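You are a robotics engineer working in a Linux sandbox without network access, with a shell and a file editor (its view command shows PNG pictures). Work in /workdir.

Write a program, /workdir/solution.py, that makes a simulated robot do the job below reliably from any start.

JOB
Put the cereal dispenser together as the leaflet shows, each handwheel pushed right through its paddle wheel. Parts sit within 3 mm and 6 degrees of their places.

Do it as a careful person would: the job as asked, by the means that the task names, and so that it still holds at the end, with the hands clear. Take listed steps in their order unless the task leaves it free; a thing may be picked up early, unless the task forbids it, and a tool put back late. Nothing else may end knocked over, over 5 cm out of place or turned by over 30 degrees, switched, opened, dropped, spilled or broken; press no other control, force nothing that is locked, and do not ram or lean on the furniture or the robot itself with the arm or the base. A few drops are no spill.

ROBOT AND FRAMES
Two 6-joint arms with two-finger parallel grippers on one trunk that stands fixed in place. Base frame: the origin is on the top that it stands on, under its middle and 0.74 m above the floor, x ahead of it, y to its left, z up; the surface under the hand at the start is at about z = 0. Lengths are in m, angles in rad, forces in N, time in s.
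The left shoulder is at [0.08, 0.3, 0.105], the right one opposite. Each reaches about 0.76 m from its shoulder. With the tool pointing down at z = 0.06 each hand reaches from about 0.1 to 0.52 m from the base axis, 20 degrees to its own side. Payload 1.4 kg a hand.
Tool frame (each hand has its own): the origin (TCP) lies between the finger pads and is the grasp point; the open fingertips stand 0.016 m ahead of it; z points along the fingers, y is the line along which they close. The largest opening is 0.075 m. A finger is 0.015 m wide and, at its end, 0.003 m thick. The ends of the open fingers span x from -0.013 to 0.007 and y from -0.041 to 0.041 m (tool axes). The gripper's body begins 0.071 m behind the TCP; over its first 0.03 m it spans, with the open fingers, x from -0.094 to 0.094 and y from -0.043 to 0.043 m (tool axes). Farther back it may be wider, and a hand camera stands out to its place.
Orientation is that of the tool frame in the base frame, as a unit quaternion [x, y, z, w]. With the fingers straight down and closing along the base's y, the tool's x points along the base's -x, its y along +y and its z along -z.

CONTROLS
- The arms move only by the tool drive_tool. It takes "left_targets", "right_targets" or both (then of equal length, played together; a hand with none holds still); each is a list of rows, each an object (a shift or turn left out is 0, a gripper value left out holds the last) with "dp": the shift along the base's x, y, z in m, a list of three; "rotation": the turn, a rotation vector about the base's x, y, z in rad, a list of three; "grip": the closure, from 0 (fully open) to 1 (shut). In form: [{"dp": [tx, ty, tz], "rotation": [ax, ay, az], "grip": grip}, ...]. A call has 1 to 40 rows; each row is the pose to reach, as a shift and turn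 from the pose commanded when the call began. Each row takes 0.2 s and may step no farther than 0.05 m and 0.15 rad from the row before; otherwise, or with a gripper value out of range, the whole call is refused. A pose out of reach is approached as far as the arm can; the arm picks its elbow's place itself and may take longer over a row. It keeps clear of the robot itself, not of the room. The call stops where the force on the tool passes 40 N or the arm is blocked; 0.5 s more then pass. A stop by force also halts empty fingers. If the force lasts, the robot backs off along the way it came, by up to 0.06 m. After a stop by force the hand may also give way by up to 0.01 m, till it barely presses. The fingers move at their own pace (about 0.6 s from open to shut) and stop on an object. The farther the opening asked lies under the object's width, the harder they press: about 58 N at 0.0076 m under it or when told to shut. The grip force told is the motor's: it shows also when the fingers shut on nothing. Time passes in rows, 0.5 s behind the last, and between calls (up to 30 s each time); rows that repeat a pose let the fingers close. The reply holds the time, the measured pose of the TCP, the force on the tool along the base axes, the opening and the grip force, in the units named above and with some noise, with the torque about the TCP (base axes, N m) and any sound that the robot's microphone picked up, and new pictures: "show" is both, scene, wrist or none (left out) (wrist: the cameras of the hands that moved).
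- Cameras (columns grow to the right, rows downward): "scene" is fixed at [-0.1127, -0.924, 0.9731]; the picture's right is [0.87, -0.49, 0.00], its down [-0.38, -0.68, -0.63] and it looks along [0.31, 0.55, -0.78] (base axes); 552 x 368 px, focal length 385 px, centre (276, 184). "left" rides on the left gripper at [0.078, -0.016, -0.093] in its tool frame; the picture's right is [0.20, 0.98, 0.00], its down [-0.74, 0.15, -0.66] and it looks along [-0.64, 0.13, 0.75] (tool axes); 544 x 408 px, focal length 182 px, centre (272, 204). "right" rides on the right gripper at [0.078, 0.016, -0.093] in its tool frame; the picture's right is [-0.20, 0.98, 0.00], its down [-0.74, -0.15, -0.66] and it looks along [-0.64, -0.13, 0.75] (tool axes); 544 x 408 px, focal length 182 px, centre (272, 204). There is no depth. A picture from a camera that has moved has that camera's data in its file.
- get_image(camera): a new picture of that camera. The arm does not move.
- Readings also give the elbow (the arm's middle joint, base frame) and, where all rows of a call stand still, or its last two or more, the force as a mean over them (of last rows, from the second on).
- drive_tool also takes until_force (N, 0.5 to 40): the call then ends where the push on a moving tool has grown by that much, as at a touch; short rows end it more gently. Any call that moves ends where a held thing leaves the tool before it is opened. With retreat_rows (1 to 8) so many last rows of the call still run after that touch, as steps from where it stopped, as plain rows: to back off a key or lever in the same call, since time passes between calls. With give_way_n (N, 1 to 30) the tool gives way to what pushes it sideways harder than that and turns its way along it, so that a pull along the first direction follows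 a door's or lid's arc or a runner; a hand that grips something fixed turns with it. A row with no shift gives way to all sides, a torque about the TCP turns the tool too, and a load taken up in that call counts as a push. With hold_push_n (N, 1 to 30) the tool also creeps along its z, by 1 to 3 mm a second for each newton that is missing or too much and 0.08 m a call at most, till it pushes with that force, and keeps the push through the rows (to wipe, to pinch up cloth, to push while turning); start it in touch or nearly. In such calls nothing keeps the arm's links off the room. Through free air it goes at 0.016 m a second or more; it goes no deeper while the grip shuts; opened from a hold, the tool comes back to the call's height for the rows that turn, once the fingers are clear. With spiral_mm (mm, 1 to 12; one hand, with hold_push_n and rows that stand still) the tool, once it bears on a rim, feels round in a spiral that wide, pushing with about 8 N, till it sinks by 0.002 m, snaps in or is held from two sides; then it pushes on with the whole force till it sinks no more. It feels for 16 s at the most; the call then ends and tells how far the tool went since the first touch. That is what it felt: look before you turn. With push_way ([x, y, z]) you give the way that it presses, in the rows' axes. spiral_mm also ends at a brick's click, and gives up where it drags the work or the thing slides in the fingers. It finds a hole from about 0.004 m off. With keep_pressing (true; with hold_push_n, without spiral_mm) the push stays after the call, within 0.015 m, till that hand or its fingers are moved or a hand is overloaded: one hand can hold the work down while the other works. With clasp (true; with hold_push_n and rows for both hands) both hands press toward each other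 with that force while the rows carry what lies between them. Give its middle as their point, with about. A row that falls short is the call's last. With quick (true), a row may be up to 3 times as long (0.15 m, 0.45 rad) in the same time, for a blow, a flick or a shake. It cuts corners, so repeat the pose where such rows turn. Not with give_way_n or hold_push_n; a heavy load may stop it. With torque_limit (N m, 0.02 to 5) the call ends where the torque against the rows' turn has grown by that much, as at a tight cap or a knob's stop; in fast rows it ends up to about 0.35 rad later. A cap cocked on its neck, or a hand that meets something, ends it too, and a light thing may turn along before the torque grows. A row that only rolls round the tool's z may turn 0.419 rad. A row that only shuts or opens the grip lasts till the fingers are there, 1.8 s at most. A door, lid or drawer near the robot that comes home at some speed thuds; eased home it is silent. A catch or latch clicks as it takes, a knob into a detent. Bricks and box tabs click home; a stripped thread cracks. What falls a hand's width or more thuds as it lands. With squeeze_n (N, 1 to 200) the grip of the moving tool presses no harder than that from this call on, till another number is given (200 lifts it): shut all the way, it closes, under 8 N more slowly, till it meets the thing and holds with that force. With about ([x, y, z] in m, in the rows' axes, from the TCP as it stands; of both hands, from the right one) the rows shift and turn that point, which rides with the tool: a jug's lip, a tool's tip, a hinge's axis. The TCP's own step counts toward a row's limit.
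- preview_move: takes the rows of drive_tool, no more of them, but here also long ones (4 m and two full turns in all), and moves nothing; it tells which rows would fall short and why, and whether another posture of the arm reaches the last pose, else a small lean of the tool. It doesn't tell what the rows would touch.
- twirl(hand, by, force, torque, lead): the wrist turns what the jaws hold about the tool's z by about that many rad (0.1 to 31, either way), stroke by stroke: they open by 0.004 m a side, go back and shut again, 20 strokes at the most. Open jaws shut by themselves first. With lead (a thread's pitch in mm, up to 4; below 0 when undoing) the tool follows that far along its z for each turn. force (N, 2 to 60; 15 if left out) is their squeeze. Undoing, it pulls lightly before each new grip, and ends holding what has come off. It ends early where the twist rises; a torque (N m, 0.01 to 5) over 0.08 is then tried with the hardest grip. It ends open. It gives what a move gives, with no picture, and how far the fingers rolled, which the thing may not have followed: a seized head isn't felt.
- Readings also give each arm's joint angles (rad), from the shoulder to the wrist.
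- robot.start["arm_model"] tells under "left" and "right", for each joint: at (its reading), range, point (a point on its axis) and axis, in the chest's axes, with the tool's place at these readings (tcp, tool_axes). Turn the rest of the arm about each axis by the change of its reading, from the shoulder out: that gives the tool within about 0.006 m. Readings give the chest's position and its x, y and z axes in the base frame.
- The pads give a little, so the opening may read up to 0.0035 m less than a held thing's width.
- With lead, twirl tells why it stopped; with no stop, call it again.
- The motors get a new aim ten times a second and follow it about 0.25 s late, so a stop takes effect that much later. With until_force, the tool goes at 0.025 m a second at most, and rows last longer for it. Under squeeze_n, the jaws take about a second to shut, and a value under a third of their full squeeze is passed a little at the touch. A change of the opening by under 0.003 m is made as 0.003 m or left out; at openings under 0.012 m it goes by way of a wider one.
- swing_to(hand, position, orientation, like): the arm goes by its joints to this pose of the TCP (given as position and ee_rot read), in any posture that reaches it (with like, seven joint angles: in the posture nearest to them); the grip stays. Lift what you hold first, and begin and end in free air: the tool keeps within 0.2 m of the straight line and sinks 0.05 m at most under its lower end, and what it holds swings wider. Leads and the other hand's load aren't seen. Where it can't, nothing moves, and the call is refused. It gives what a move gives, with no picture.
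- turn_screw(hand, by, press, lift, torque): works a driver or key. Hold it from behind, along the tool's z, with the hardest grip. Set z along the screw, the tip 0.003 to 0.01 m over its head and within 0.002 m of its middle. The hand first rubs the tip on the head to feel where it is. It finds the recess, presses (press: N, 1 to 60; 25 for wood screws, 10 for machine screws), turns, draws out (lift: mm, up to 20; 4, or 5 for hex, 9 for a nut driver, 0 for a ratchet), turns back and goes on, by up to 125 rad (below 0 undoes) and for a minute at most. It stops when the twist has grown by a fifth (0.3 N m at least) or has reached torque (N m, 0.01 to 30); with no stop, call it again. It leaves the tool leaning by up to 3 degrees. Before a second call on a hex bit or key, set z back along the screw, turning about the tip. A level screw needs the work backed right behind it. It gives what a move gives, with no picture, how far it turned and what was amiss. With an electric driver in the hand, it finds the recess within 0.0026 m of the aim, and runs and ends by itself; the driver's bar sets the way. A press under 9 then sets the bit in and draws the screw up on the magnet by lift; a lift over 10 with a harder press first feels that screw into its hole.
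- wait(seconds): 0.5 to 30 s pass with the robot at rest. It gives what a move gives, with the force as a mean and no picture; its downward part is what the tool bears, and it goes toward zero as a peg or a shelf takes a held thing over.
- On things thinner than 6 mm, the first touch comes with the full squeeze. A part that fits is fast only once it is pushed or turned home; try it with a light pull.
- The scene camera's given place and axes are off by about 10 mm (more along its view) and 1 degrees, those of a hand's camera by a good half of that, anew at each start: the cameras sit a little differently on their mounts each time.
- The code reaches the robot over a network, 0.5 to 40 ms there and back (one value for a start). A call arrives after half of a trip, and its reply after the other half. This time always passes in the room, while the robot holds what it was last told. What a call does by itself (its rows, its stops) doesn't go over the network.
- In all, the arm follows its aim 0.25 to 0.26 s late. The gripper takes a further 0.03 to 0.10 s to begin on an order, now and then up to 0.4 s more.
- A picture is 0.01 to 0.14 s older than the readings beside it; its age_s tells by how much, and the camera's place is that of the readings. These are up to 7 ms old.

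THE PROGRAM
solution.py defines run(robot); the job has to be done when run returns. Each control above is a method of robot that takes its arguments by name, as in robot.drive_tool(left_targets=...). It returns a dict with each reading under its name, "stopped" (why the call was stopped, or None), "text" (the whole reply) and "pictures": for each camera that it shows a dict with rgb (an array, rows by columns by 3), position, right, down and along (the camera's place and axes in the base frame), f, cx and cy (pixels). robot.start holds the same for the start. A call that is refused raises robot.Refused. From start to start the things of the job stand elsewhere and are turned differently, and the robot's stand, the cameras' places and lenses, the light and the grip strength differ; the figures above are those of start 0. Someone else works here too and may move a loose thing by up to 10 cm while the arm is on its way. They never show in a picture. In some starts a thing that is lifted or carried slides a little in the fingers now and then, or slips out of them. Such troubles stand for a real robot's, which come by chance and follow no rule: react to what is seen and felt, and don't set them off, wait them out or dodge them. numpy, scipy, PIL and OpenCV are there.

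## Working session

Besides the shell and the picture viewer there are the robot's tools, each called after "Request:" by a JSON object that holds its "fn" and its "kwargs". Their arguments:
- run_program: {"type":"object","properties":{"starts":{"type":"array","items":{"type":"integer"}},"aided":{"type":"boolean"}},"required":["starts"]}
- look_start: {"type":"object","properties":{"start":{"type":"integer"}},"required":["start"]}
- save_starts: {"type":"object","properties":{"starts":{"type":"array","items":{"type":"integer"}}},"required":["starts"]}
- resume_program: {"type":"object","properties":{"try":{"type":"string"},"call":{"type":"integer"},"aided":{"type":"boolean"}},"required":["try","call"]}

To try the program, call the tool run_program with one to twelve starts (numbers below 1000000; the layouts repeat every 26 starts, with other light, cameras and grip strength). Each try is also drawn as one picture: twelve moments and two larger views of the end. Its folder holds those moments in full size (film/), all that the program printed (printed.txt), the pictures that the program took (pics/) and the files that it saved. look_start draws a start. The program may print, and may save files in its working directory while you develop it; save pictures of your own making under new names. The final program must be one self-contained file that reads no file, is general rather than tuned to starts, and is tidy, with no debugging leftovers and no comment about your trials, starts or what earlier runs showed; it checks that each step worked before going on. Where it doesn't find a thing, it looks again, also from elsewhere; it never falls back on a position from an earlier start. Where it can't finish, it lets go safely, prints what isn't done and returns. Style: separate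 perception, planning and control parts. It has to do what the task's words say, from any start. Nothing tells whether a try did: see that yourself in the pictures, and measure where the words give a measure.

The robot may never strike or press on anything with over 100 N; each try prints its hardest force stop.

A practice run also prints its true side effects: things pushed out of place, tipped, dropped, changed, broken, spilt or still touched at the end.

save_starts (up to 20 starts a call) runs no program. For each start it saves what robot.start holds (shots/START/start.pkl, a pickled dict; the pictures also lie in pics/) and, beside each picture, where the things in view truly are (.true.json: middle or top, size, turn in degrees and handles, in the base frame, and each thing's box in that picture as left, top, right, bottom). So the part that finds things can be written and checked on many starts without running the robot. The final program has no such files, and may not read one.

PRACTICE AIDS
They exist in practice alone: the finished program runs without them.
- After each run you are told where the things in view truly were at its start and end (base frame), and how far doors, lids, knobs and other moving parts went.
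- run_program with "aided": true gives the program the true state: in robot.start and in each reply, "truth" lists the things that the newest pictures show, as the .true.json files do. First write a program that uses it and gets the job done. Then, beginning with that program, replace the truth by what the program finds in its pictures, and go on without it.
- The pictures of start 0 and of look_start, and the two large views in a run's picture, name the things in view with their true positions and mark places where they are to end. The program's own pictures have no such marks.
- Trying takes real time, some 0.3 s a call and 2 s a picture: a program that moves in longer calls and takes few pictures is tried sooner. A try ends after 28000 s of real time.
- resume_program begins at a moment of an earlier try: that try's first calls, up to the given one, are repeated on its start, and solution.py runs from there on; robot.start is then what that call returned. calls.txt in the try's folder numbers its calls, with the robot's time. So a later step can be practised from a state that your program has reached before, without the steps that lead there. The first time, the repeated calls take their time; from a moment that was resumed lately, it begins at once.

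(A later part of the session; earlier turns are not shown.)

View /workdir/view/m0.png

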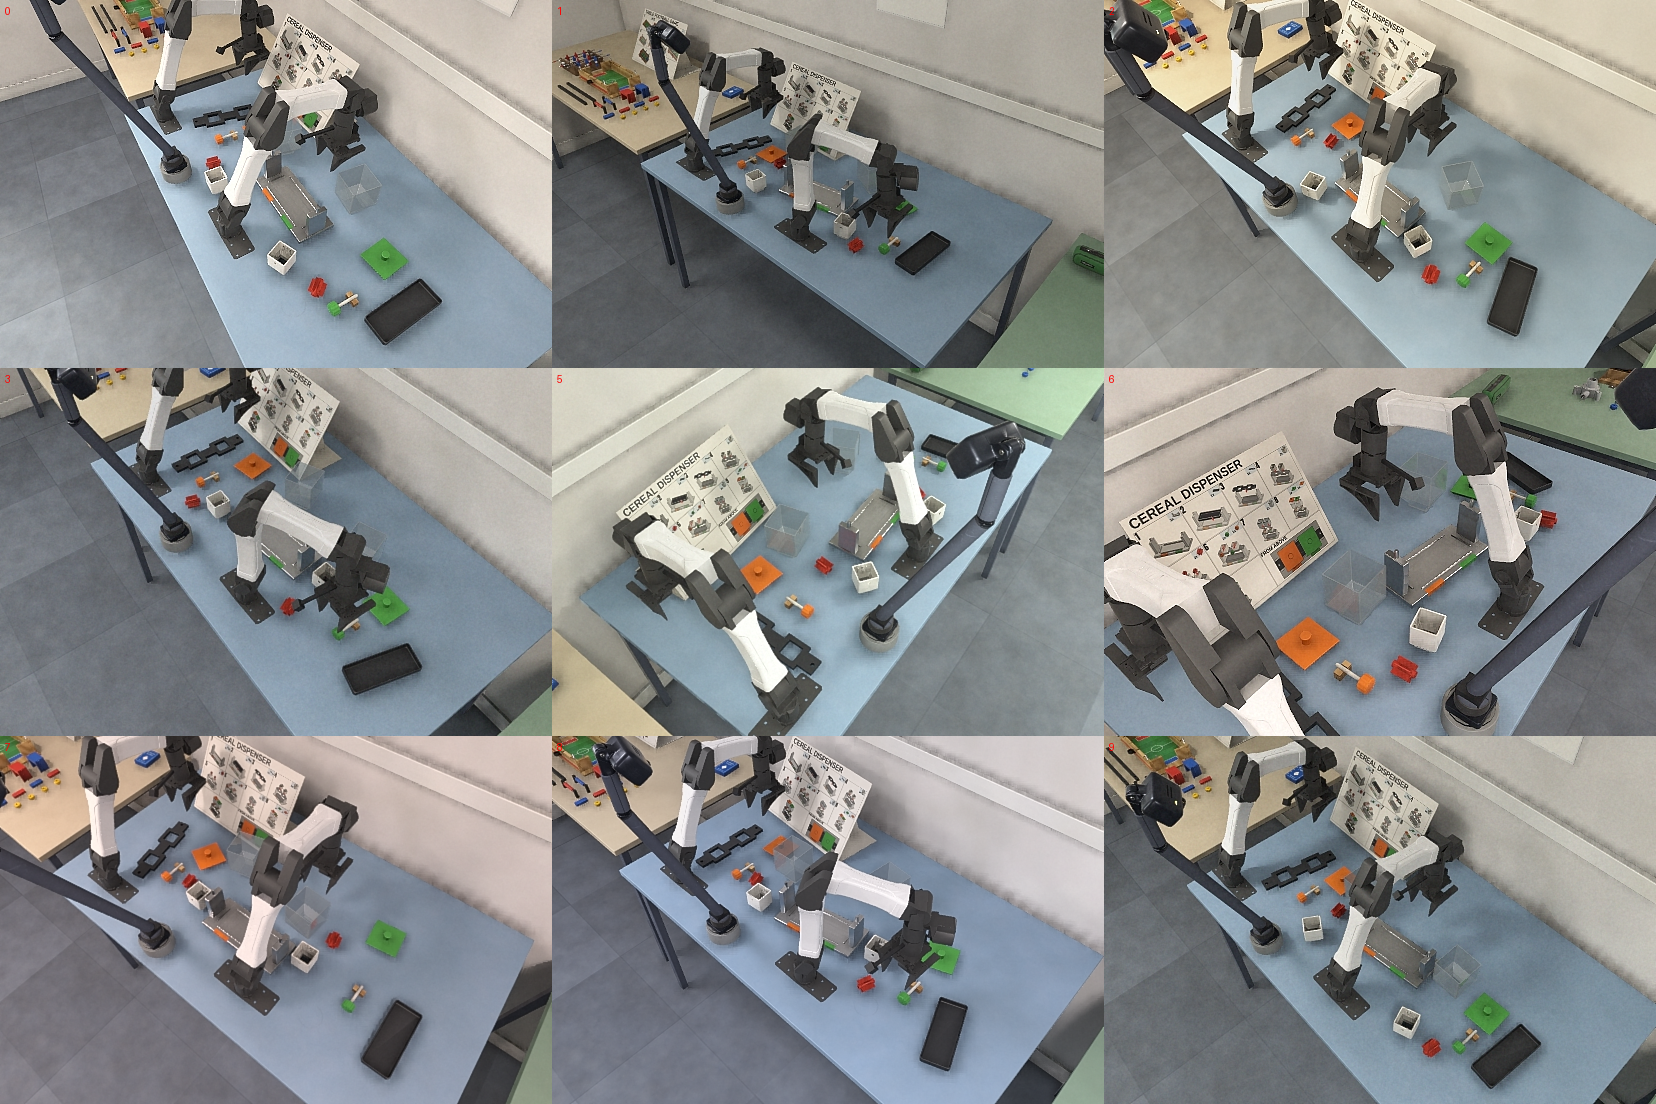

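View /workdir/view/m1.png

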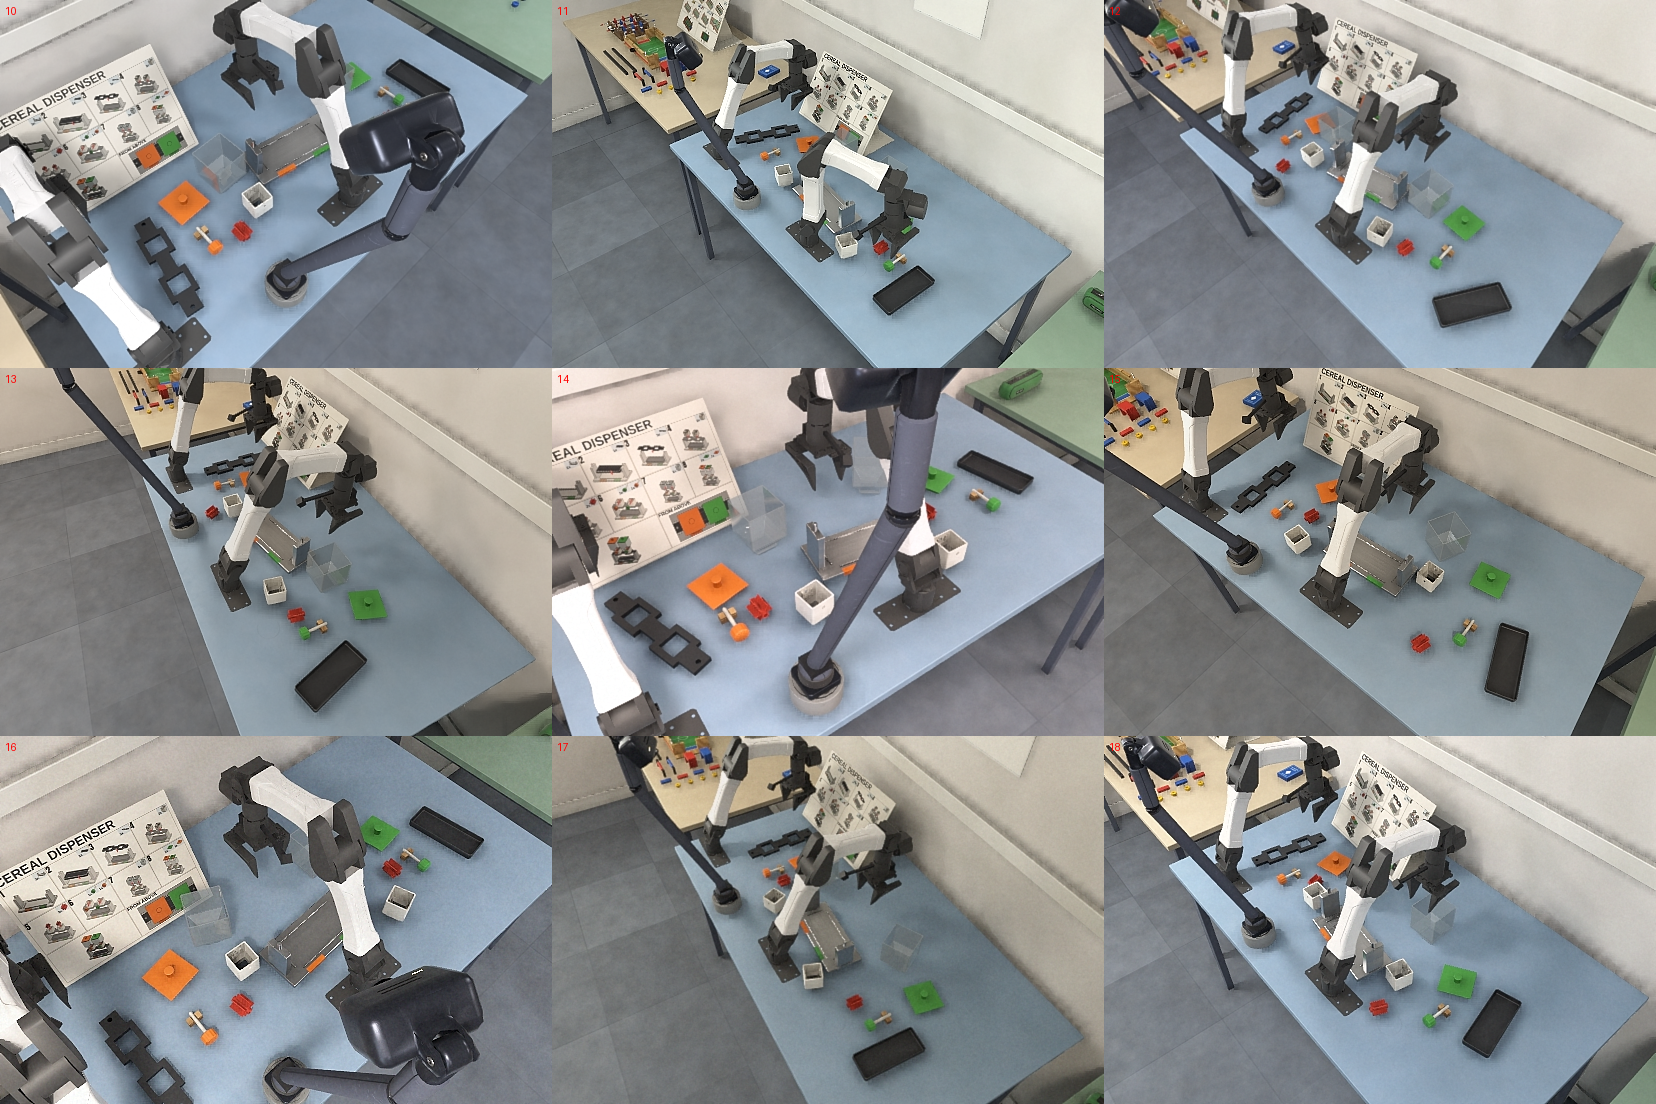

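```bash
cd /workdir; python3 - <<'E'
import pickle,json,glob,os
import numpy as np
ids=sorted(int(os.path.basename(p)) for p in glob.glob('shots/*') if os.path.exists(p+'/start.pkl'))
print('id stand | tray | bridge | chutes | paddles | hoppers | lids o,g | hw o,g | leaf')
for i in ids:
    T={}
    for c in ['scene','left','right']:
        for t in json.load(open(f'shots/{i}/pics/000_{c}.true.json'))['things']:
            T[(t['name'],tuple(t['centre']))]=t
    s='%2d '%i
    for n in ['dispenser stand','crumb tray','dispenser bridge','dispenser chute','paddle wheel','cereal hopper','orange hopper lid','green hopper lid','orange handwheel','green handwheel','dispenser leaflet']:
        for t in sorted([t for t in T.values() if t['name']==n],key=lambda t:-t['centre'][1]):
            s+='%d,%d,%d '%(t['centre'][0]*1000,t['centre'][1]*1000,t['yaw'])
        s+='|'
    print(s)
E
```

```text
id stand | tray | bridge | chutes | paddles | hoppers | lids o,g | hw o,g | leaf
 0 274,-309,-90 |340,-752,3 |278,175,-12 |95,-132,-93 136,-480,-67 |121,-37,-99 180,-593,-53 |371,-89,-103 436,-412,-97 |340,41,-88 |396,-609,-84 |217,62,-90 |217,-662,-90 |581,105,-86 |
 1 255,-199,-81 |265,-661,-3 |281,290,-19 |133,10,-100 166,-410,-77 |296,53,-99 135,-484,-95 |394,25,-87 431,-319,-114 |330,142,-90 |403,-465,-101 |217,162,-90 |217,-562,-90 |584,126,-93 |
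 2 222,-207,-90 |249,-678,18 |322,276,7 |99,-47,-71 179,-405,-105 |268,72,-74 139,-490,-68 |362,-82,-74 382,-385,-123 |370,87,-91 |330,-542,-90 |217,162,-90 |217,-562,-90 |596,160,-92 |
 3 245,-199,-84 |213,-707,-16 |293,285,-1 |171,19,-92 265,-412,-84 |118,100,-106 130,-415,-66 |421,-112,-66 399,-417,-70 |382,129,-81 |357,-573,-92 |217,162,-90 |217,-562,-90 |571,184,-91 |
 5 236,-309,-87 |203,-764,6 |209,175,1 |119,-108,-125 101,-439,-98 |244,-86,-96 183,-498,-114 |371,-84,-76 458,-467,-66 |377,45,-96 |344,-624,-104 |217,62,-90 |217,-662,-90 |591,28,-85 |
 6 269,-302,-99 |278,-786,-23 |252,188,-10 |155,-100,-77 147,-534,-90 |147,-7,-87 117,-611,-75 |321,-75,-87 426,-489,-85 |349,54,-95 |352,-635,-80 |217,62,-90 |217,-662,-90 |602,-21,-89 |
 7 191,-196,-91 |187,-698,2 |268,281,11 |189,2,-92 222,-387,-87 |219,85,-77 332,-417,-79 |387,-31,-76 325,-318,-94 |345,121,-116 |442,-537,-83 |217,162,-90 |217,-562,-90 |582,134,-94 |
 8 225,-204,-80 |180,-703,20 |275,309,0 |155,4,-85 250,-412,-81 |215,94,-67 150,-454,-109 |327,21,-87 442,-292,-96 |391,161,-86 |379,-550,-71 |217,162,-90 |217,-562,-90 |589,156,-96 |
 9 276,-305,-83 |268,-764,-4 |261,179,-10 |126,-81,-122 123,-519,-70 |243,-68,-78 129,-612,-95 |338,-93,-89 325,-515,-90 |342,32,-90 |326,-645,-88 |217,62,-90 |217,-662,-90 |601,101,-91 |
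10 281,-296,-99 |199,-778,1 |236,173,-8 |205,-94,-95 |174,-14,-92 |332,-80,-87 347,-515,-90 |347,40,-86 |361,-640,-96 |217,62,-90 |217,-662,-90 |586,94,-93 |
11 212,-204,-95 |162,-656,-2 |286,292,-21 |166,-4,-111 123,-422,-109 |219,-490,-93 |414,-50,-89 437,-297,-84 |381,120,-116 |342,-445,-57 |217,162,-90 |217,-562,-90 |588,128,-89 |
12 275,-195,-81 |160,-705,-32 |297,307,11 |200,10,-92 138,-383,-76 |102,61,-82 161,-467,-95 |325,15,-90 325,-418,-95 |348,152,-108 |361,-536,-94 |217,162,-90 |217,-562,-90 |599,146,-87 |
13 272,-201,-77 |195,-693,15 |312,284,0 |192,-1,-91 167,-409,-102 |114,21,-63 192,-501,-101 |330,21,-99 334,-431,-90 |337,154,-98 |406,-557,-110 |217,162,-90 |217,-562,-90 |599,208,-87 |
14 256,-302,-97 |290,-780,13 |293,200,19 |153,-95,-83 115,-431,-91 |220,0,-86 258,-496,-82 |401,-102,-86 435,-452,-126 |333,43,-77 |366,-614,-70 |217,62,-90 |217,-662,-90 |591,90,-85 |
15 241,-302,-87 |219,-791,17 |255,199,3 |144,-90,-100 289,-491,-93 |252,-41,-105 111,-585,-107 |426,-166,-89 413,-464,-117 |386,-10,-123 |411,-632,-83 |217,62,-90 |217,-662,-90 |604,43,-88 |
16 225,-295,-86 |225,-808,8 |238,200,3 |272,-103,-92 141,-502,-70 |197,-38,-80 234,-588,-90 |400,-100,-113 387,-436,-87 |371,40,-77 |352,-657,-81 |217,62,-90 |217,-662,-90 |593,32,-92 |
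17 241,-305,-94 |187,-758,-3 |313,204,2 |144,-101,-69 113,-444,-111 |225,-7,-90 185,-576,-91 |352,-71,-88 393,-513,-63 |343,48,-86 |384,-661,-102 |217,62,-90 |217,-662,-90 |585,127,-87 |
18 203,-202,-98 |317,-671,14 |301,292,-8 |216,2,-92 214,-409,-102 |266,76,-74 109,-444,-113 |371,-81,-100 410,-337,-87 |383,119,-78 |343,-516,-58 |217,162,-90 |217,-562,-90 |590,103,-95 |
19 218,-192,-88 |272,-694,-27 |282,272,7 |200,14,-97 248,-392,-82 |137,100,-86 163,-395,-77 |364,-20,-81 371,-380,-107 |392,125,-86 |356,-518,-79 |217,162,-90 |217,-562,-90 |585,170,-86 |
20 271,-292,-88 |269,-801,37 |308,178,6 |143,-145,-90 |110,-12,-58 175,-554,-89 |316,-77,-86 412,-465,-90 |385,44,-92 |418,-618,-116 |217,62,-90 |217,-662,-90 |592,12,-87 |
21 237,-205,-85 |152,-697,16 |328,289,-21 |152,-1,-117 137,-418,-72 |103,86,-107 156,-499,-107 |392,4,-59 447,-335,-99 |330,140,-91 |367,-503,-69 |217,162,-90 |217,-562,-90 |598,132,-88 |
22 200,-194,-87 |306,-685,0 |281,297,9 |249,8,-82 148,-394,-87 |260,92,-81 252,-432,-123 |352,-110,-70 384,-383,-88 |385,144,-88 |426,-532,-73 |217,162,-90 |217,-562,-90 |588,135,-85 |
23 205,-201,-84 |374,-677,12 |280,289,-10 |236,1,-78 159,-402,-91 |149,-6,-72 220,-494,-113 |369,-91,-86 371,-298,-102 |386,44,-117 |352,-450,-93 |217,162,-90 |217,-562,-90 |583,108,-88 |
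24 280,-201,-84 |181,-677,-19 |313,282,-5 |149,-43,-86 146,-433,-113 |204,96,-75 230,-407,-91 |323,11,-92 345,-415,-83 |370,163,-96 |403,-547,-94 |217,162,-90 |217,-562,-90 |581,110,-87 |
25 278,-298,-80 |226,-789,25 |313,207,-10 |193,-93,-123 146,-367,-87 |201,-1,-100 130,-580,-54 |359,-78,-99 319,-521,-96 |353,71,-95 |417,-656,-115 |217,62,-90 |217,-662,-90 |613,73,-90 |
```

```bash
cd /workdir; cat > solution.py <<'E'
import numpy as np, pickle, os, sys, time
from scipy.spatial.transform import Rotation as Rot
R0=np.diag([-1.,1,-1])
def pose(r,h): return np.array(r[h+'_position']),Rot.from_quat(r[h+'_ee_rot']).as_matrix()
class S: pass
def go(robot,h,p,R,grip=None,show='none',step=0.03):
    p0,Rr=pose(S.r,h)
    dp=np.array(p)-p0; rv=Rot.from_matrix(R@Rr.T).as_rotvec()
    n=int(max(np.linalg.norm(dp)/step,np.linalg.norm(rv)/0.12,1))+1
    rows=[{'dp':list(dp*(i+1)/n),'rotation':list(rv*(i+1)/n)} for i in range(n)]
    rows+=[rows[-1]]*2
    if grip is not None:
        for r in rows: r['grip']=grip
    S.r=robot.drive_tool(**{h+'_targets':rows},show=show)
    print(h,np.round(p,3),'->',S.r[h+'_position'],S.r['stopped'],S.r[h+'_joint angles'],S.r[h+'_contact_force'])
    return S.r
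def ori(yaw=0,pitch=0,roll=0):
    return Rot.from_euler('ZYX',[yaw,-pitch,roll],degrees=True).as_matrix()@R0
def run(robot):
    print(os.getcwd(),os.listdir('.'),sys.version,[a for a in dir(robot) if a[0]!='_'])
    S.r=robot.start
    go(robot,'left',[0.36,0.29,0.25],ori())
    for y,z in [(0.24,0.22),(0.15,0.22),(0.06,0.22),(-0.03,0.22),(-0.03,0.16),(0.06,0.16),(0.15,0.16),(0.24,0.16)]:
        x=0.40+(z-0.16)*0.45+0.03
        r=go(robot,'left',[x,y,z+0.04],ori(-8,50),show='wrist')
    print(r['text'])
    go(robot,'left',[0.36,0.14,0.27],ori(-8,50),show='both')
    t=time.time(); print(robot.preview_move(left_targets=[{'dp':[0.5,0,0]}])); print(time.time()-t)
E
```

```text
(no output)
```

Request:
{"fn": "run_program", "kwargs": {"starts": [0], "aided": true}}

```text
start 0: the program ran to its end; ended at 17 s after 11 calls; force stops 0; side effects: none; picture: runs/004_start0/film.png
truly, at the start (base frame, m): dispenser stand middle [0.274, -0.309, 0.065], turned -90.0 degrees; crumb tray middle [0.34, -0.752, 0.01], turned 3.0 degrees; dispenser bridge middle [0.278, 0.175, 0.006], turned -12.0 degrees; dispenser chute middle [0.095, -0.132, 0.033], turned -93.0 degrees; paddle wheel middle [0.121, -0.037, 0.019], turned -99.0 degrees; orange handwheel middle [0.217, 0.062, 0.017], turned -90.0 degrees; cereal hopper middle [0.371, -0.089, 0.065], turned -103.0 degrees; orange hopper lid middle [0.34, 0.041, 0.016], turned -88.0 degrees; dispenser chute middle [0.136, -0.48, 0.033], turned -67.0 degrees; paddle wheel middle [0.18, -0.593, 0.019], turned -53.0 degrees; green handwheel middle [0.217, -0.662, 0.017], turned -90.0 degrees; cereal hopper middle [0.436, -0.412, 0.065], turned -97.0 degrees; green hopper lid middle [0.396,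 -0.609, 0.016], turned -84.0 degrees; dispenser leaflet middle [0.581, 0.105, 0.133], turned -86.0 degrees; card deck middle [0.585, 0.62, 0.01], turned -83.0 degrees
truly, at the end (base frame, m): dispenser stand middle [0.274, -0.309, 0.065], turned -90.0 degrees; crumb tray middle [0.34, -0.752, 0.01], turned 3.0 degrees; dispenser bridge middle [0.278, 0.175, 0.006], turned -12.0 degrees; dispenser chute middle [0.095, -0.132, 0.033], turned -93.0 degrees; paddle wheel middle [0.121, -0.037, 0.019], turned -99.0 degrees; orange handwheel middle [0.217, 0.062, 0.017], turned -90.0 degrees; cereal hopper middle [0.371, -0.089, 0.065], turned -103.0 degrees; dispenser chute middle [0.136, -0.48, 0.033], turned -67.0 degrees; paddle wheel middle [0.18, -0.593, 0.019], turned -53.0 degrees; green handwheel middle [0.217, -0.662, 0.017], turned -90.0 degrees; cereal hopper middle [0.436, -0.412, 0.065], turned -97.0 degrees; green hopper lid middle [0.396, -0.609, 0.016], turned -84.0 degrees; dispenser leaflet middle [0.581, 0.105, 0.133], turned -86.0 degrees
0, 0.105]
chest axes: [[1.0, 0.0, 0.0], [0.0, 1.0, 0.0], [0.0, 0.0, 1.0]]
left [0.36 0.14 0.27] -> [0.3601, 0.1374, 0.2726] None [0.632, -0.248, 0.0, 1.665, 0.864, 1.925, 0.295] [-1.5, 2.7, -4.6]
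{'stopped': None, 'text': "left hand would fall short: row 1 (row 1: the arm can't take that pose from this posture; short by 0.264 m and 0.0 rad; no clear posture reaches the last pose from here)", 'left hand would fall short': "row 1 (row 1: the arm can't take that pose from this posture; short by 0.264 m and 0.0 rad; no clear posture reaches the last pose from here)", 'truth': [{'name': 'dispenser stand', 'centre': [0.274, -0.309, 0.065], 'size': [0.28, 0.124, 0.13], 'yaw': -90.0, 'tilt': 0, 'foot_top_z': [0.0, 0.13]}, {'name': 'crumb tray', 'centre': [0.34, -0.752, 0.01], 'size': [0.2, 0.08, 0.02], 'yaw': 3.0, 'tilt': 0, 'foot_top_z': [0.0, 0.02]}, {'name': 'dispenser bridge', 'centre': [0.278, 0.175, 0.006], 'size': [0.28, 0.072, 0.012], 'yaw': -12.0, 'tilt': 0, 'foot_top_z': [0.0, 0.012]}, {'name': 'dispenser chute', 'centre': [0.095, -0.132, 0.033], 'size': [0.058, 0.058, 0.066], 'yaw': -93.0, 'tilt': 0, 'foot_top_z': [0.0, 0.066]}, {'name': 'paddle wheel', 'centre': [0.121, -0.037, 0.019], 'size': [0.042, 0.038, 0.051], 'yaw': -99.0, 'tilt': 90, 'foot_top_z': [0.0, 0.038]}, {'name': 'orange handwheel', 'centre': [0.217, 0.062, 0.017], 'size': [0.034, 0.034, 0.085], 'yaw': -90.0, 'tilt': 90, 'foot_top_z': [0.0, 0.034]}, {'name': 'cereal hopper', 'centre': [0.371, -0.089, 0.065], 'size': [0.095, 0.095, 0.13], 'yaw': -103.0, 'tilt': 0, 'foot_top_z': [0.0, 0.13]}, {'name': 'dispenser chute', 'centre': [0.136, -0.48, 0.033], 'size': [0.058, 0.058, 0.066], 'yaw': -67.0, 'tilt': 0, 'foot_top_z': [0.0, 0.066]}, {'name': 'paddle wheel', 'centre': [0.18, -0.593, 0.019], 'size': [0.042, 0.038, 0.051], 'yaw': -53.0, 'tilt': 90, 'foot_top_z': [0.0, 0.038]}, {'name': 'green handwheel', 'centre': [0.217, -0.662, 0.017], 'size': [0.034, 0.034, 0.085], 'yaw': -90.0, 'tilt': 90, 'foot_top_z':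 [0.0, 0.034]}, {'name': 'cereal hopper', 'centre': [0.436, -0.412, 0.065], 'size': [0.095, 0.095, 0.13], 'yaw': -97.0, 'tilt': 0, 'foot_top_z': [0.0, 0.13]}, {'name': 'green hopper lid', 'centre': [0.396, -0.609, 0.016], 'size': [0.097, 0.097, 0.032], 'yaw': -84.0, 'tilt': 0, 'foot_top_z': [0.0, 0.032]}, {'name': 'dispenser leaflet', 'centre': [0.581, 0.105, 0.133], 'size': [0.42, 0.193, 0.265], 'yaw': -86.0, 'tilt': 0, 'foot_top_z': [0.0, 0.265]}], 'pictures': {}}
0.10981869697570801
```

```bash
cd /workdir; ls -R runs/004_start0 | head -60; head -c 3500 runs/004_start0/printed.txt; cat runs/004_start0/calls.txt | cut -c1-200
```

```text
runs/004_start0:
calls.txt
film
film.png
pics
printed.txt
solution.py

runs/004_start0/film:
00_0s.png
01_0s.png
02_5s.png
03_5s.png
04_5s.png
05_12s.png
06_12s.png
07_17s.png
08_17s.png
09_17s.png
10_17s.png
11_17s.png

runs/004_start0/pics:
000_left.json
000_left.png
000_right.json
000_right.png
000_scene.json
000_scene.png
002_left.json
002_left.png
003_left.json
003_left.png
005_left.json
005_left.png
006_left.json
006_left.png
007_left.json
007_left.png
008_left.json
008_left.png
010_left.json
010_left.png
011_left.json
011_left.png
012_left.json
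012_left.png
012_scene.json
012_scene.png
/workdir/runs/004_start0 ['.link', 'solution.py', 'printed.txt', 'pics'] 3.13.15 (main, Aug  5 2026, 12:25:43) [GCC 15.3.0] ['Refused', 'start']
left [0.36 0.29 0.25] -> [0.3915, 0.2924, 0.1461] None [0.014, 0.426, 0.0, 1.225, 1.501, 1.555, 0.016] [1.6, 0.3, -2.6]
left [0.457 0.24  0.26 ] -> [0.4515, 0.2398, 0.2683] None [0.155, -0.047, 0.0, 1.492, 0.838, 1.581, 0.016] [5.4, 0.1, 5.2]
left [0.457 0.15  0.26 ] -> [0.4472, 0.1545, 0.259] None [0.429, 0.007, 0.0, 1.489, 0.791, 1.791, 0.173] [-4.6, 3.6, -3.5]
left [0.457 0.06  0.26 ] -> [0.4641, 0.0567, 0.2695] None [0.646, 0.257, 0.0, 1.173, 0.862, 1.953, 0.333] [-4.4, 5.8, -6.1]
left [ 0.457 -0.03   0.26 ] -> [0.4584, -0.0313, 0.2645] None [0.813, 0.625, 0.0, 0.602, 1.155, 2.066, 0.475] [-6.6, 7.3, -6.6]
left [ 0.43 -0.03  0.2 ] -> [0.4316, -0.0281, 0.1761] None [0.855, 0.445, 0.0, 1.215, 0.829, 2.096, 0.518] [5.0, -5.4, 2.6]
left [0.43 0.06 0.2 ] -> [0.432, 0.058, 0.2106] None [0.703, 0.122, 0.0, 1.553, 0.665, 2.012, 0.401] [4.8, -4.8, 4.6]
left [0.43 0.15 0.2 ] -> [0.4292, 0.1511, 0.1999] None [0.459, -0.089, 0.0, 1.813, 0.572, 1.808, 0.222] [4.9, -3.7, 4.3]
left [0.43 0.24 0.2 ] -> [0.43, 0.2406, 0.2006] None [0.159, -0.194, 0.0, 1.901, 0.569, 1.578, 0.024] [5.7, -1.6, 3.2]
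t: 15.1
left_position: [0.43, 0.2406, 0.2006]
left_ee_rot: [0.06, 0.906, -0.035, 0.417]
left_contact_force: [5.7, -1.6, 3.2]
left_mean force: [5.35, -1.42, 3.58]
left_torque: [0.01, 0.07, 0.1]
left_finger_gap: 0.0749
left_grip_force: 0.1
left_joint angles: [0.159, -0.194, 0.0, 1.901, 0.569, 1.578, 0.024]
left_elbow: [0.03, 0.3052, 0.3639]
right_position: [0.3998, -0.2926, 0.1226]
right_ee_rot: [0.002, 1.0, 0.009, -0.005]
right_contact_force: [0.7, 0.2, -0.8]
right_mean force: [0.38, 0.08, 0.04]
right_torque: [0.02, -0.03, -0.04]
right_finger_gap: 0.0749
right_grip_force: 0.0
right_joint angles: [0.01, 0.447, 0.0, 1.286, 1.415, 1.553, 0.016]
right_elbow: [0.1939, -0.2991, 0.343]
left joints allow a turn about the tool's z of: [2.094, -2.094]
chest position: [-0.0001, -0.0, 0.105]
chest axes: [[1.0, 0.0, 0.0], [0.0, 1.0, 0.0], [0.0, 0.0, 1.0]]
left [0.36 0.14 0.27] -> [0.3601, 0.1374, 0.2726] None [0.632, -0.248, 0.0, 1.665, 0.864, 1.925, 0.295] [-1.5, 2.7, -4.6]
{'stopped': None, 'text': "left hand would fall short: row 1 (row 1: the arm can't take that pose from this posture; short by 0.264 m and 0.0 rad; no clear posture reaches the last pose from here)", 'left hand would fall short': "row 1 (row 1: the arm can't take that pose from this posture; short by 0.264 m and 0.0 rad; no clear posture reaches the last pose from here)", 'truth': [{'name': 'dispenser stand', 'centre': [0.274, -0.309, 0.065], 'size': [0.28, 0.124, 0.13], 'yaw': -90.0, 'tilt': 0, 'foot_top_z': [0.0, 0.13]}, {'name': 'crumb tray', 'centre': [0.34, -0.752, 0.01], 'size': [0.2, 0.08, 0.02], 'yaw': 3.0, 'tilt': 0, 'foot_top_z': [0.0, 0.02]}, {'name': 'dispenser bridge', 'centre': [0.278, 0.175, 0.006], 'size': [0.28, 0.072, 0.012], 'yaw': -12.0, 'tilt': 0, 'foot_top_z': [0.0, 0.012]}, {'name': 'dispenser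 chute', 'centre': [0.095, -0.132, 0.033], 'size': [0.058, 0.058, 0.066], 'yaw': -93.0, 'tilt': 0, 'foot_top_z': [0.0, 0.066]}, {'name': 'paddle wheel', 'centre': [0.121, -0.037, 0.019], 'size': [0.042, 0.038, 0.051], 'yaw': -99.0, 'tilt': 90, 'foot_top_z': [0.0, 0.038]}, {'name': 'orange handwheel', 'centre': [0.217, 0.062, 0.017], 'size': [0.034, 0.034, 0.085], 'yaw': -90.0, 'tilt': 90, 'foot_top_z': [0.0, 0.034]}, {'name': 'cereal hopper', 'centr1 1.0 s drive_tool
2 3.5 s drive_tool
3 5.2 s drive_tool
4 7.0 s drive_tool
5 8.5 s drive_tool
6 10.1 s drive_tool
7 11.8 s drive_tool
8 13.5 s drive_tool
9 15.1 s drive_tool
10 17.0 s drive_tool
11 17.1 s preview_move
```

```bash
cd /workdir; cat > tools/mont.py <<'E'
import sys
from PIL import Image, ImageDraw
import os
# usage: mont.py out cols scale rot files...
out,cols,sc,rot=sys.argv[1],int(sys.argv[2]),float(sys.argv[3]),int(sys.argv[4])
fs=sys.argv[5:]
ims=[]
for f in fs:
    crop=None
    if '@' in f:
        f,c=f.split('@'); crop=tuple(int(v) for v in c.split(','))
    a=Image.open(f).convert('RGB')
    if rot and 'scene' not in f and 'film' not in f: a=a.rotate(180)
    if crop: a=a.crop(crop)
    a=a.resize((int(a.width*sc),int(a.height*sc)),Image.LANCZOS)
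    ImageDraw.Draw(a).text((3,3),os.path.basename(f),fill=(255,0,255)); ims.append(a)
W=max(a.width for a in ims);H=max(a.height for a in ims)
im=Image.new('RGB',(W*cols,H*((len(ims)+cols-1)//cols)))
for n,a in enumerate(ims): im.paste(a,(W*(n%cols),H*(n//cols)))
im.save(out)
E
python3 tools/mont.py view/a.png 3 1 1 runs/004_start0/pics/0{02,03,05,06,07,08,10,11,12}_left.png
```

```text
(no output)
```

View /workdir/view/a.png

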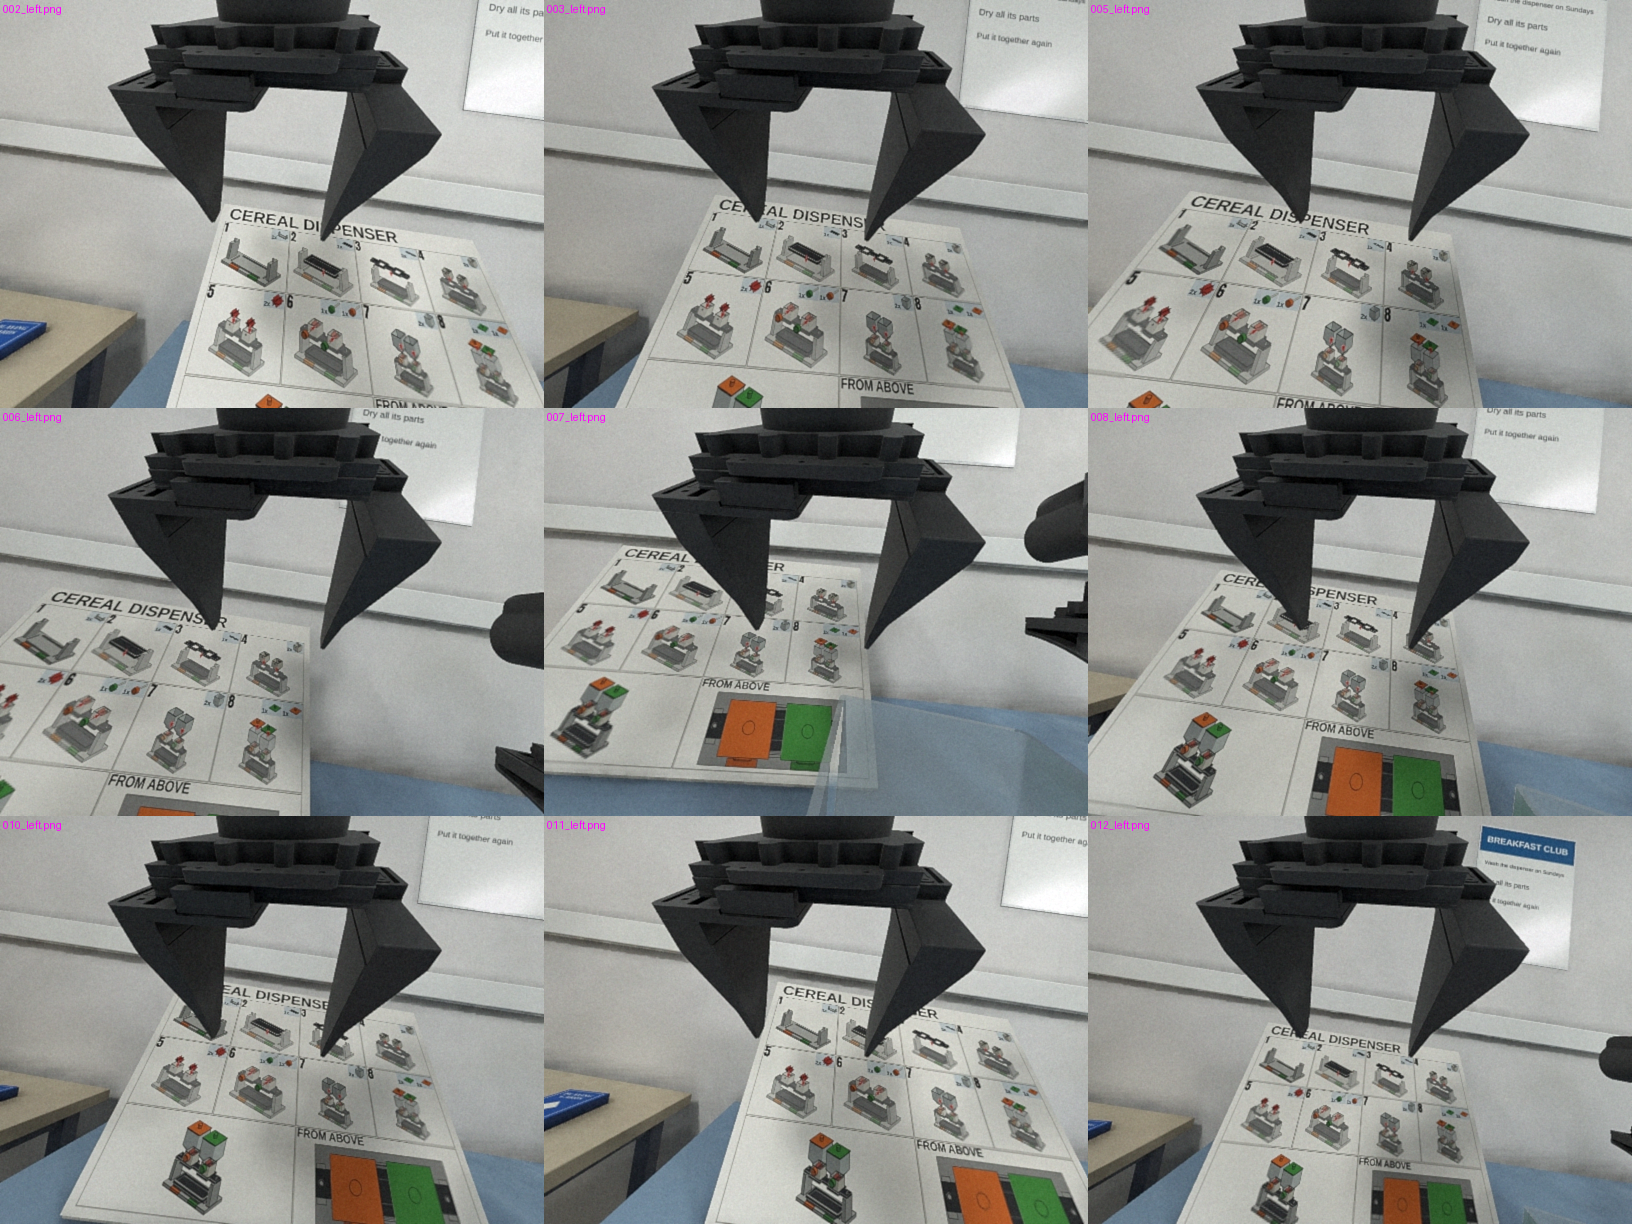

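```bash
cd /workdir; cat > tools/kin0.py <<'E'
import numpy as np, pickle
from scipy.spatial.transform import Rotation as Rot
d=pickle.load(open('shots/0/start.pkl','rb'))
def zero(m):
    at=np.array(m['at']);P=np.array(m['point']);A=np.array(m['axis']);tcp=np.array(m['tcp']);ax=np.array(m['tool_axes']).T
    tgt=np.array([0,0,0,np.pi/2,np.pi/2,np.pi/2,0])
    for j in range(7):
        if j==2: continue
        R=Rot.from_rotvec(A[j]/np.linalg.norm(A[j])*(tgt[j]-at[j])).as_matrix()
        for k in range(j+1,7):
            P[k]=P[j]+R@(P[k]-P[j]);A[k]=R@A[k]
        tcp=P[j]+R@(tcp-P[j]);ax=R@ax
    return P,A,tcp,ax
np.set_printoptions(precision=4,suppress=True)
for i in (0,1,19):
  d=pickle.load(open(f'shots/{i}/start.pkl','rb'))
  for h in ('left','right'):
    P,A,tcp,ax=zero(d['arm_model'][h]);print(i,h);print(np.c_[P,A]);print(tcp,ax.ravel())
E
python3 tools/kin0.py; python3 - <<'E'
import os
os.environ['MUJOCO_GL']='osmesa'
try:
    import mujoco
    m=mujoco.MjModel.from_xml_string('<mujoco><worldbody><geom size=".1"/></worldbody></mujoco>')
    r=mujoco.Renderer(m); print('ok')
except Exception as e: print(repr(e)[:200])
E
```

```text
0 left
[[ 0.06    0.3    -0.0409  0.      0.     -1.    ]
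 [ 0.08    0.3     0.     -0.      1.      0.    ]
 [ 0.08    0.3     0.      0.      0.      0.    ]
 [ 0.08    0.3     0.264  -0.      1.     -0.    ]
 [ 0.325   0.3     0.324  -0.      1.     -0.    ]
 [ 0.3645  0.3001  0.25    1.      0.0001 -0.0001]
 [ 0.325   0.3001  0.2147  0.     -0.      1.    ]]
[0.281  0.3    0.0838] [-1.     -0.0002 -0.     -0.0001  1.      0.      0.      0.     -1.    ]
0 right
[[ 0.06   -0.3    -0.0409  0.      0.      1.    ]
 [ 0.08   -0.3     0.     -0.      1.      0.    ]
 [ 0.08   -0.3     0.      0.      0.      0.    ]
 [ 0.08   -0.2999  0.2641 -0.      1.      0.    ]
 [ 0.325  -0.2999  0.324  -0.      1.      0.    ]
 [ 0.3645 -0.2999  0.25   -1.     -0.0001 -0.    ]
 [ 0.325  -0.3     0.2147  0.0001  0.0001 -1.    ]]
[ 0.281  -0.3     0.0837] [-1.0001 -0.0001  0.0001 -0.0001  1.      0.0001 -0.0001  0.     -1.    ]
1 left
[[ 0.06    0.3    -0.0409  0.      0.     -1.    ]
 [ 0.08    0.2999  0.     -0.0001  1.      0.    ]
 [ 0.08    0.2999  0.      0.      0.      0.    ]
 [ 0.08    0.3     0.2641 -0.0001  1.      0.    ]
 [ 0.325   0.3     0.324  -0.0001  1.      0.    ]
 [ 0.3644  0.3     0.2501  1.      0.0001  0.    ]
 [ 0.325   0.3     0.2147 -0.0001  0.0001  1.    ]]
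[0.281  0.3    0.0838] [-1.     -0.0001  0.0001 -0.0001  1.     -0.0001 -0.0001  0.     -1.    ]
1 right
[[ 0.06   -0.3    -0.0409  0.      0.      1.    ]
 [ 0.08   -0.3     0.     -0.0001  1.      0.    ]
 [ 0.08   -0.3     0.      0.      0.      0.    ]
 [ 0.08   -0.3     0.264  -0.0001  1.     -0.    ]
 [ 0.325  -0.3     0.324  -0.0001  1.      0.    ]
 [ 0.3646 -0.3     0.25   -1.     -0.     -0.    ]
 [ 0.325  -0.3     0.2148  0.0001  0.0001 -1.    ]]
[ 0.281  -0.3     0.0838] [-1.      0.      0.0001  0.      1.      0.0001 -0.0001  0.0001 -1.    ]
19 left
[[ 0.06    0.3    -0.0409  0.      0.     -1.    ]
 [ 0.08    0.3     0.      0.      1.      0.    ]
 [ 0.08    0.3     0.      0.      0.      0.    ]
 [ 0.08    0.3     0.264   0.      1.      0.    ]
 [ 0.325   0.3     0.324   0.      1.      0.    ]
 [ 0.3645  0.3     0.25    1.     -0.     -0.0002]
 [ 0.325   0.3     0.2147  0.0002  0.0001  1.    ]]
[0.2809 0.3    0.0837] [-1.      0.     -0.0002  0.0001  1.     -0.0001  0.0002 -0.0001 -1.    ]
19 right
[[ 0.06   -0.3    -0.0409  0.      0.      1.    ]
 [ 0.08   -0.3     0.     -0.      1.      0.    ]
 [ 0.08   -0.3     0.      0.      0.      0.    ]
 [ 0.08   -0.2999  0.264  -0.      1.     -0.    ]
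 [ 0.325  -0.3     0.3241 -0.      1.     -0.    ]
 [ 0.3645 -0.3     0.25   -1.      0.     -0.0001]
 [ 0.325  -0.3     0.2147  0.      0.0001 -1.    ]]
[ 0.2809 -0.3     0.0837] [-1.      0.0001  0.      0.0001  1.      0.0001 -0.      0.0001 -1.    ]
AttributeError("'NoneType' object has no attribute 'glGetError'")
```

```bash
cd /workdir; cat > tools/lib0.py <<'E'
import numpy as np, pickle, os, sys, time
from scipy.spatial.transform import Rotation as Rot
np.set_printoptions(precision=4,suppress=True,linewidth=200)
R0=np.diag([-1.,1,-1])
def rx(a): c,s=np.cos(a),np.sin(a); return np.array([[1,0,0],[0,c,-s],[0,s,c]])
def ry(a): c,s=np.cos(a),np.sin(a); return np.array([[c,0,s],[0,1,0],[-s,0,c]])
def rz(a): c,s=np.cos(a),np.sin(a); return np.array([[c,-s,0],[s,c,0],[0,0,1]])
SG={'right':1,'left':-1}
LO=np.array([-2.583,-1.535,0.035,-1.535,0.035,-2.059]);HI=np.array([3.019,2.059,3.054,1.535,3.106,2.059])
def fk(h,q):
    s=SG[h]; b=np.array([0.06,-0.3*s,0.105]); R1=rz(s*q[0])
    sh=b+R1@[0.02,0,0]; R2=R1@ry(q[1]); el=sh+R2@[0,0,0.264]
    R3=R2@ry(q[2]-np.pi/2); w1=el+R3@[0.245,0,0.06]
    R4=R3@ry(q[3]-np.pi/2); w2=w1+R4@[0,0,-0.074]
    R5=R4@rx(-s*(q[4]-np.pi/2)); R6=R5@rz(-s*q[5])
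    return w2+R6@[-0.044,0,-0.1662],R6@R0
def ik(h,p,R):
    s=SG[h]; b=np.array([0.06,-0.3*s,0.105]); R6=R@R0
    w2=p-R6@[-0.044,0,-0.1662]; d=w2-b; a=np.arctan2(d[1],d[0])
    M=rz(-a)@R6
    al=np.arcsin(-M[1,2]); th=np.arctan2(M[0,2],M[2,2]); ro=np.arctan2(M[1,0],M[1,1])
    r=np.hypot(d[0],d[1])-0.02+0.074*np.sin(th); z=d[2]+0.074*np.cos(th)
    L=np.hypot(0.245,0.06); D=np.hypot(r,z)
    c=(D*D-0.264**2-L*L)/(2*0.264*L)
    if abs(c)>1: return None
    e=np.arccos(c); q2=np.arctan2(r,z)-np.arctan2(L*np.sin(e),0.264+L*c)
    q3=e+np.arctan2(0.06,0.245)
    return np.array([s*a,q2,q3,th+np.pi-q2-q3,np.pi/2-s*al,-s*ro])
def margin(q): return -1 if q is None else min((q-LO).min(),(HI-q).min())
def pose(r,h): return np.array(r[h+'_position']),Rot.from_quat(r[h+'_ee_rot']).as_matrix()
def joints(r,h): return np.delete(np.array(r[h+'_joint angles']),2)
def ori(yaw=0,pitch=0,roll=0,spin=0):
    return Rot.from_euler('ZYX',[yaw,-pitch,roll],degrees=True).as_matrix()@rz(np.radians(spin))@R0
CAMP={'left':np.array([0.078,-0.016,-0.093]),'right':np.array([0.078,0.016,-0.093])}
CAMA={'left':np.array([-0.643,0.135,0.754]),'right':np.array([-0.643,-0.135,0.754])}
class S: cmd={}; log=[]
def keep(r,tag=''):
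    S.r=r; S.log.append((tag,r)); return r
def go(robot,h,p,R,grip=None,show='none',step=0.03,tag='',**kw):
    p0,Rr=S.cmd.get(h) or pose(S.r,h)
    dp=np.array(p)-p0; rv=Rot.from_matrix(R@Rr.T).as_rotvec()
    n=int(max(np.linalg.norm(dp)/step,np.linalg.norm(rv)/0.12,1))+1
    rows=[{'dp':list(dp*(i+1)/n),'rotation':list(rv*(i+1)/n)} for i in range(n)]
    rows+=[rows[-1]]*2
    if grip is not None:
        for r in rows: r['grip']=grip
    keep(robot.drive_tool(**{h+'_targets':rows},show=show,**kw),tag)
    S.cmd[h]=(np.array(p,float),R) if not S.r['stopped'] else None
    rep(h,p,R,tag); return S.r
def rep(h,p,R,tag):
    pm,Rm=pose(S.r,h)
    print(tag,h,np.round(p,3),'err',np.round((pm-p)*1000,1),np.round(np.degrees(Rot.from_matrix(Rm@R.T).as_rotvec()),1),S.r['stopped'],S.r[h+'_contact_force'])
def swing(robot,h,p,R,tag=''):
    q=ik(h,np.array(p),R)
    keep(robot.swing_to(hand=h,position=list(map(float,p)),orientation=list(Rot.from_matrix(R).as_quat()),like=list(np.insert(q,2,0))),tag)
    S.cmd[h]=(np.array(p,float),R); rep(h,p,R,tag); return S.r
def things(r): return r['truth']
E
python3 - <<'E'
import sys; sys.path.insert(0,'/workdir/tools')
from lib0 import *
for i in (0,1,19,23):
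    d=pickle.load(open(f'/workdir/shots/{i}/start.pkl','rb'))
    for h in SG:
        q=joints(d,h);p,R=pose(d,h);pf,Rf=fk(h,q)
        print(p-pf,np.abs(R-Rf).max(),ik(h,p,R)-q)
# reach map
for pitch in (0,10,20,30,45,60):
    print('pitch',pitch)
    for z in (0.01,0.06,0.13,0.17,0.2,0.26,0.32):
        ok=[r for r in np.arange(0.0,0.8,0.01) if margin(ik('right',np.array([0.06+r,-0.3,z]),ori(0,pitch)))>0.02]
        print('  z',z,(round(min(ok),2),round(max(ok),2)) if ok else None,end='')
    print()
E
```

```text
[-0.0003 -0.0001 -0.0002] 0.003378985514040523 [-0.0001  0.0021 -0.0015  0.0028 -0.0003 -0.0021]
[-0.0003 -0.0001 -0.0001] 0.0009506233057438697 [ 0.0004 -0.0008  0.0017 -0.0004 -0.0001 -0.0006]
[ 0.0001  0.0004 -0.0002] 0.001547728411506244 [0.001  0.0006 0.0002 0.001  0.     0.001 ]
[-0.0002  0.0002  0.0002] 0.0012979884161197302 [-0.0012  0.0003 -0.0009  0.0019 -0.0013 -0.0002]
[-0.     -0.0003 -0.    ] 0.0016256816527889448 [-0.0008 -0.0009  0.0011 -0.0023 -0.0005  0.0005]
[-0.0004 -0.0002  0.0003] 0.0009742255816090895 [ 0.0006 -0.0022  0.002  -0.0005 -0.0001 -0.0004]
[-0.0003 -0.0002 -0.0003] 0.000764094349367847 [-0.0011 -0.0004  0.0017 -0.0005 -0.0006 -0.001 ]
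[ 0.0001 -0.0005 -0.0002] 0.00196614926510031 [ 0.0014  0.0018 -0.0014  0.0009 -0.0001 -0.0005]
pitch 0
  z 0.01 (np.float64(0.0), np.float64(0.46))  z 0.06 (np.float64(0.01), np.float64(0.44))  z 0.13 (np.float64(0.08), np.float64(0.37))  z 0.17 (np.float64(0.18), np.float64(0.27))  z 0.2 None  z 0.26 None  z 0.32 None
pitch 10
  z 0.01 (np.float64(0.0), np.float64(0.51))  z 0.06 (np.float64(0.02), np.float64(0.49))  z 0.13 (np.float64(0.07), np.float64(0.44))  z 0.17 (np.float64(0.11), np.float64(0.39))  z 0.2 (np.float64(0.18), np.float64(0.33))  z 0.26 None  z 0.32 None
pitch 20
  z 0.01 (np.float64(0.02), np.float64(0.55))  z 0.06 (np.float64(0.03), np.float64(0.53))  z 0.13 (np.float64(0.06), np.float64(0.5))  z 0.17 (np.float64(0.09), np.float64(0.47))  z 0.2 (np.float64(0.12), np.float64(0.44))  z 0.26 None  z 0.32 None
pitch 30
  z 0.01 (np.float64(0.07), np.float64(0.6))  z 0.06 (np.float64(0.05), np.float64(0.58))  z 0.13 (np.float64(0.05), np.float64(0.55))  z 0.17 (np.float64(0.07), np.float64(0.52))  z 0.2 (np.float64(0.09), np.float64(0.5))  z 0.26 (np.float64(0.15), np.float64(0.43))  z 0.32 None
pitch 45
  z 0.01 (np.float64(0.14), np.float64(0.66))  z 0.06 (np.float64(0.11), np.float64(0.65))  z 0.13 (np.float64(0.09), np.float64(0.62))  z 0.17 (np.float64(0.09), np.float64(0.6))  z 0.2 (np.float64(0.09), np.float64(0.58))  z 0.26 (np.float64(0.09), np.float64(0.53))  z 0.32 (np.float64(0.14), np.float64(0.46))
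pitch 60
  z 0.01 (np.float64(0.28), np.float64(0.71))  z 0.06 (np.float64(0.18), np.float64(0.7))  z 0.13 (np.float64(0.14), np.float64(0.68))  z 0.17 (np.float64(0.13), np.float64(0.67))  z 0.2 (np.float64(0.13), np.float64(0.65))  z 0.26 (np.float64(0.13), np.float64(0.61))  z 0.32 (np.float64(0.13), np.float64(0.56))
```

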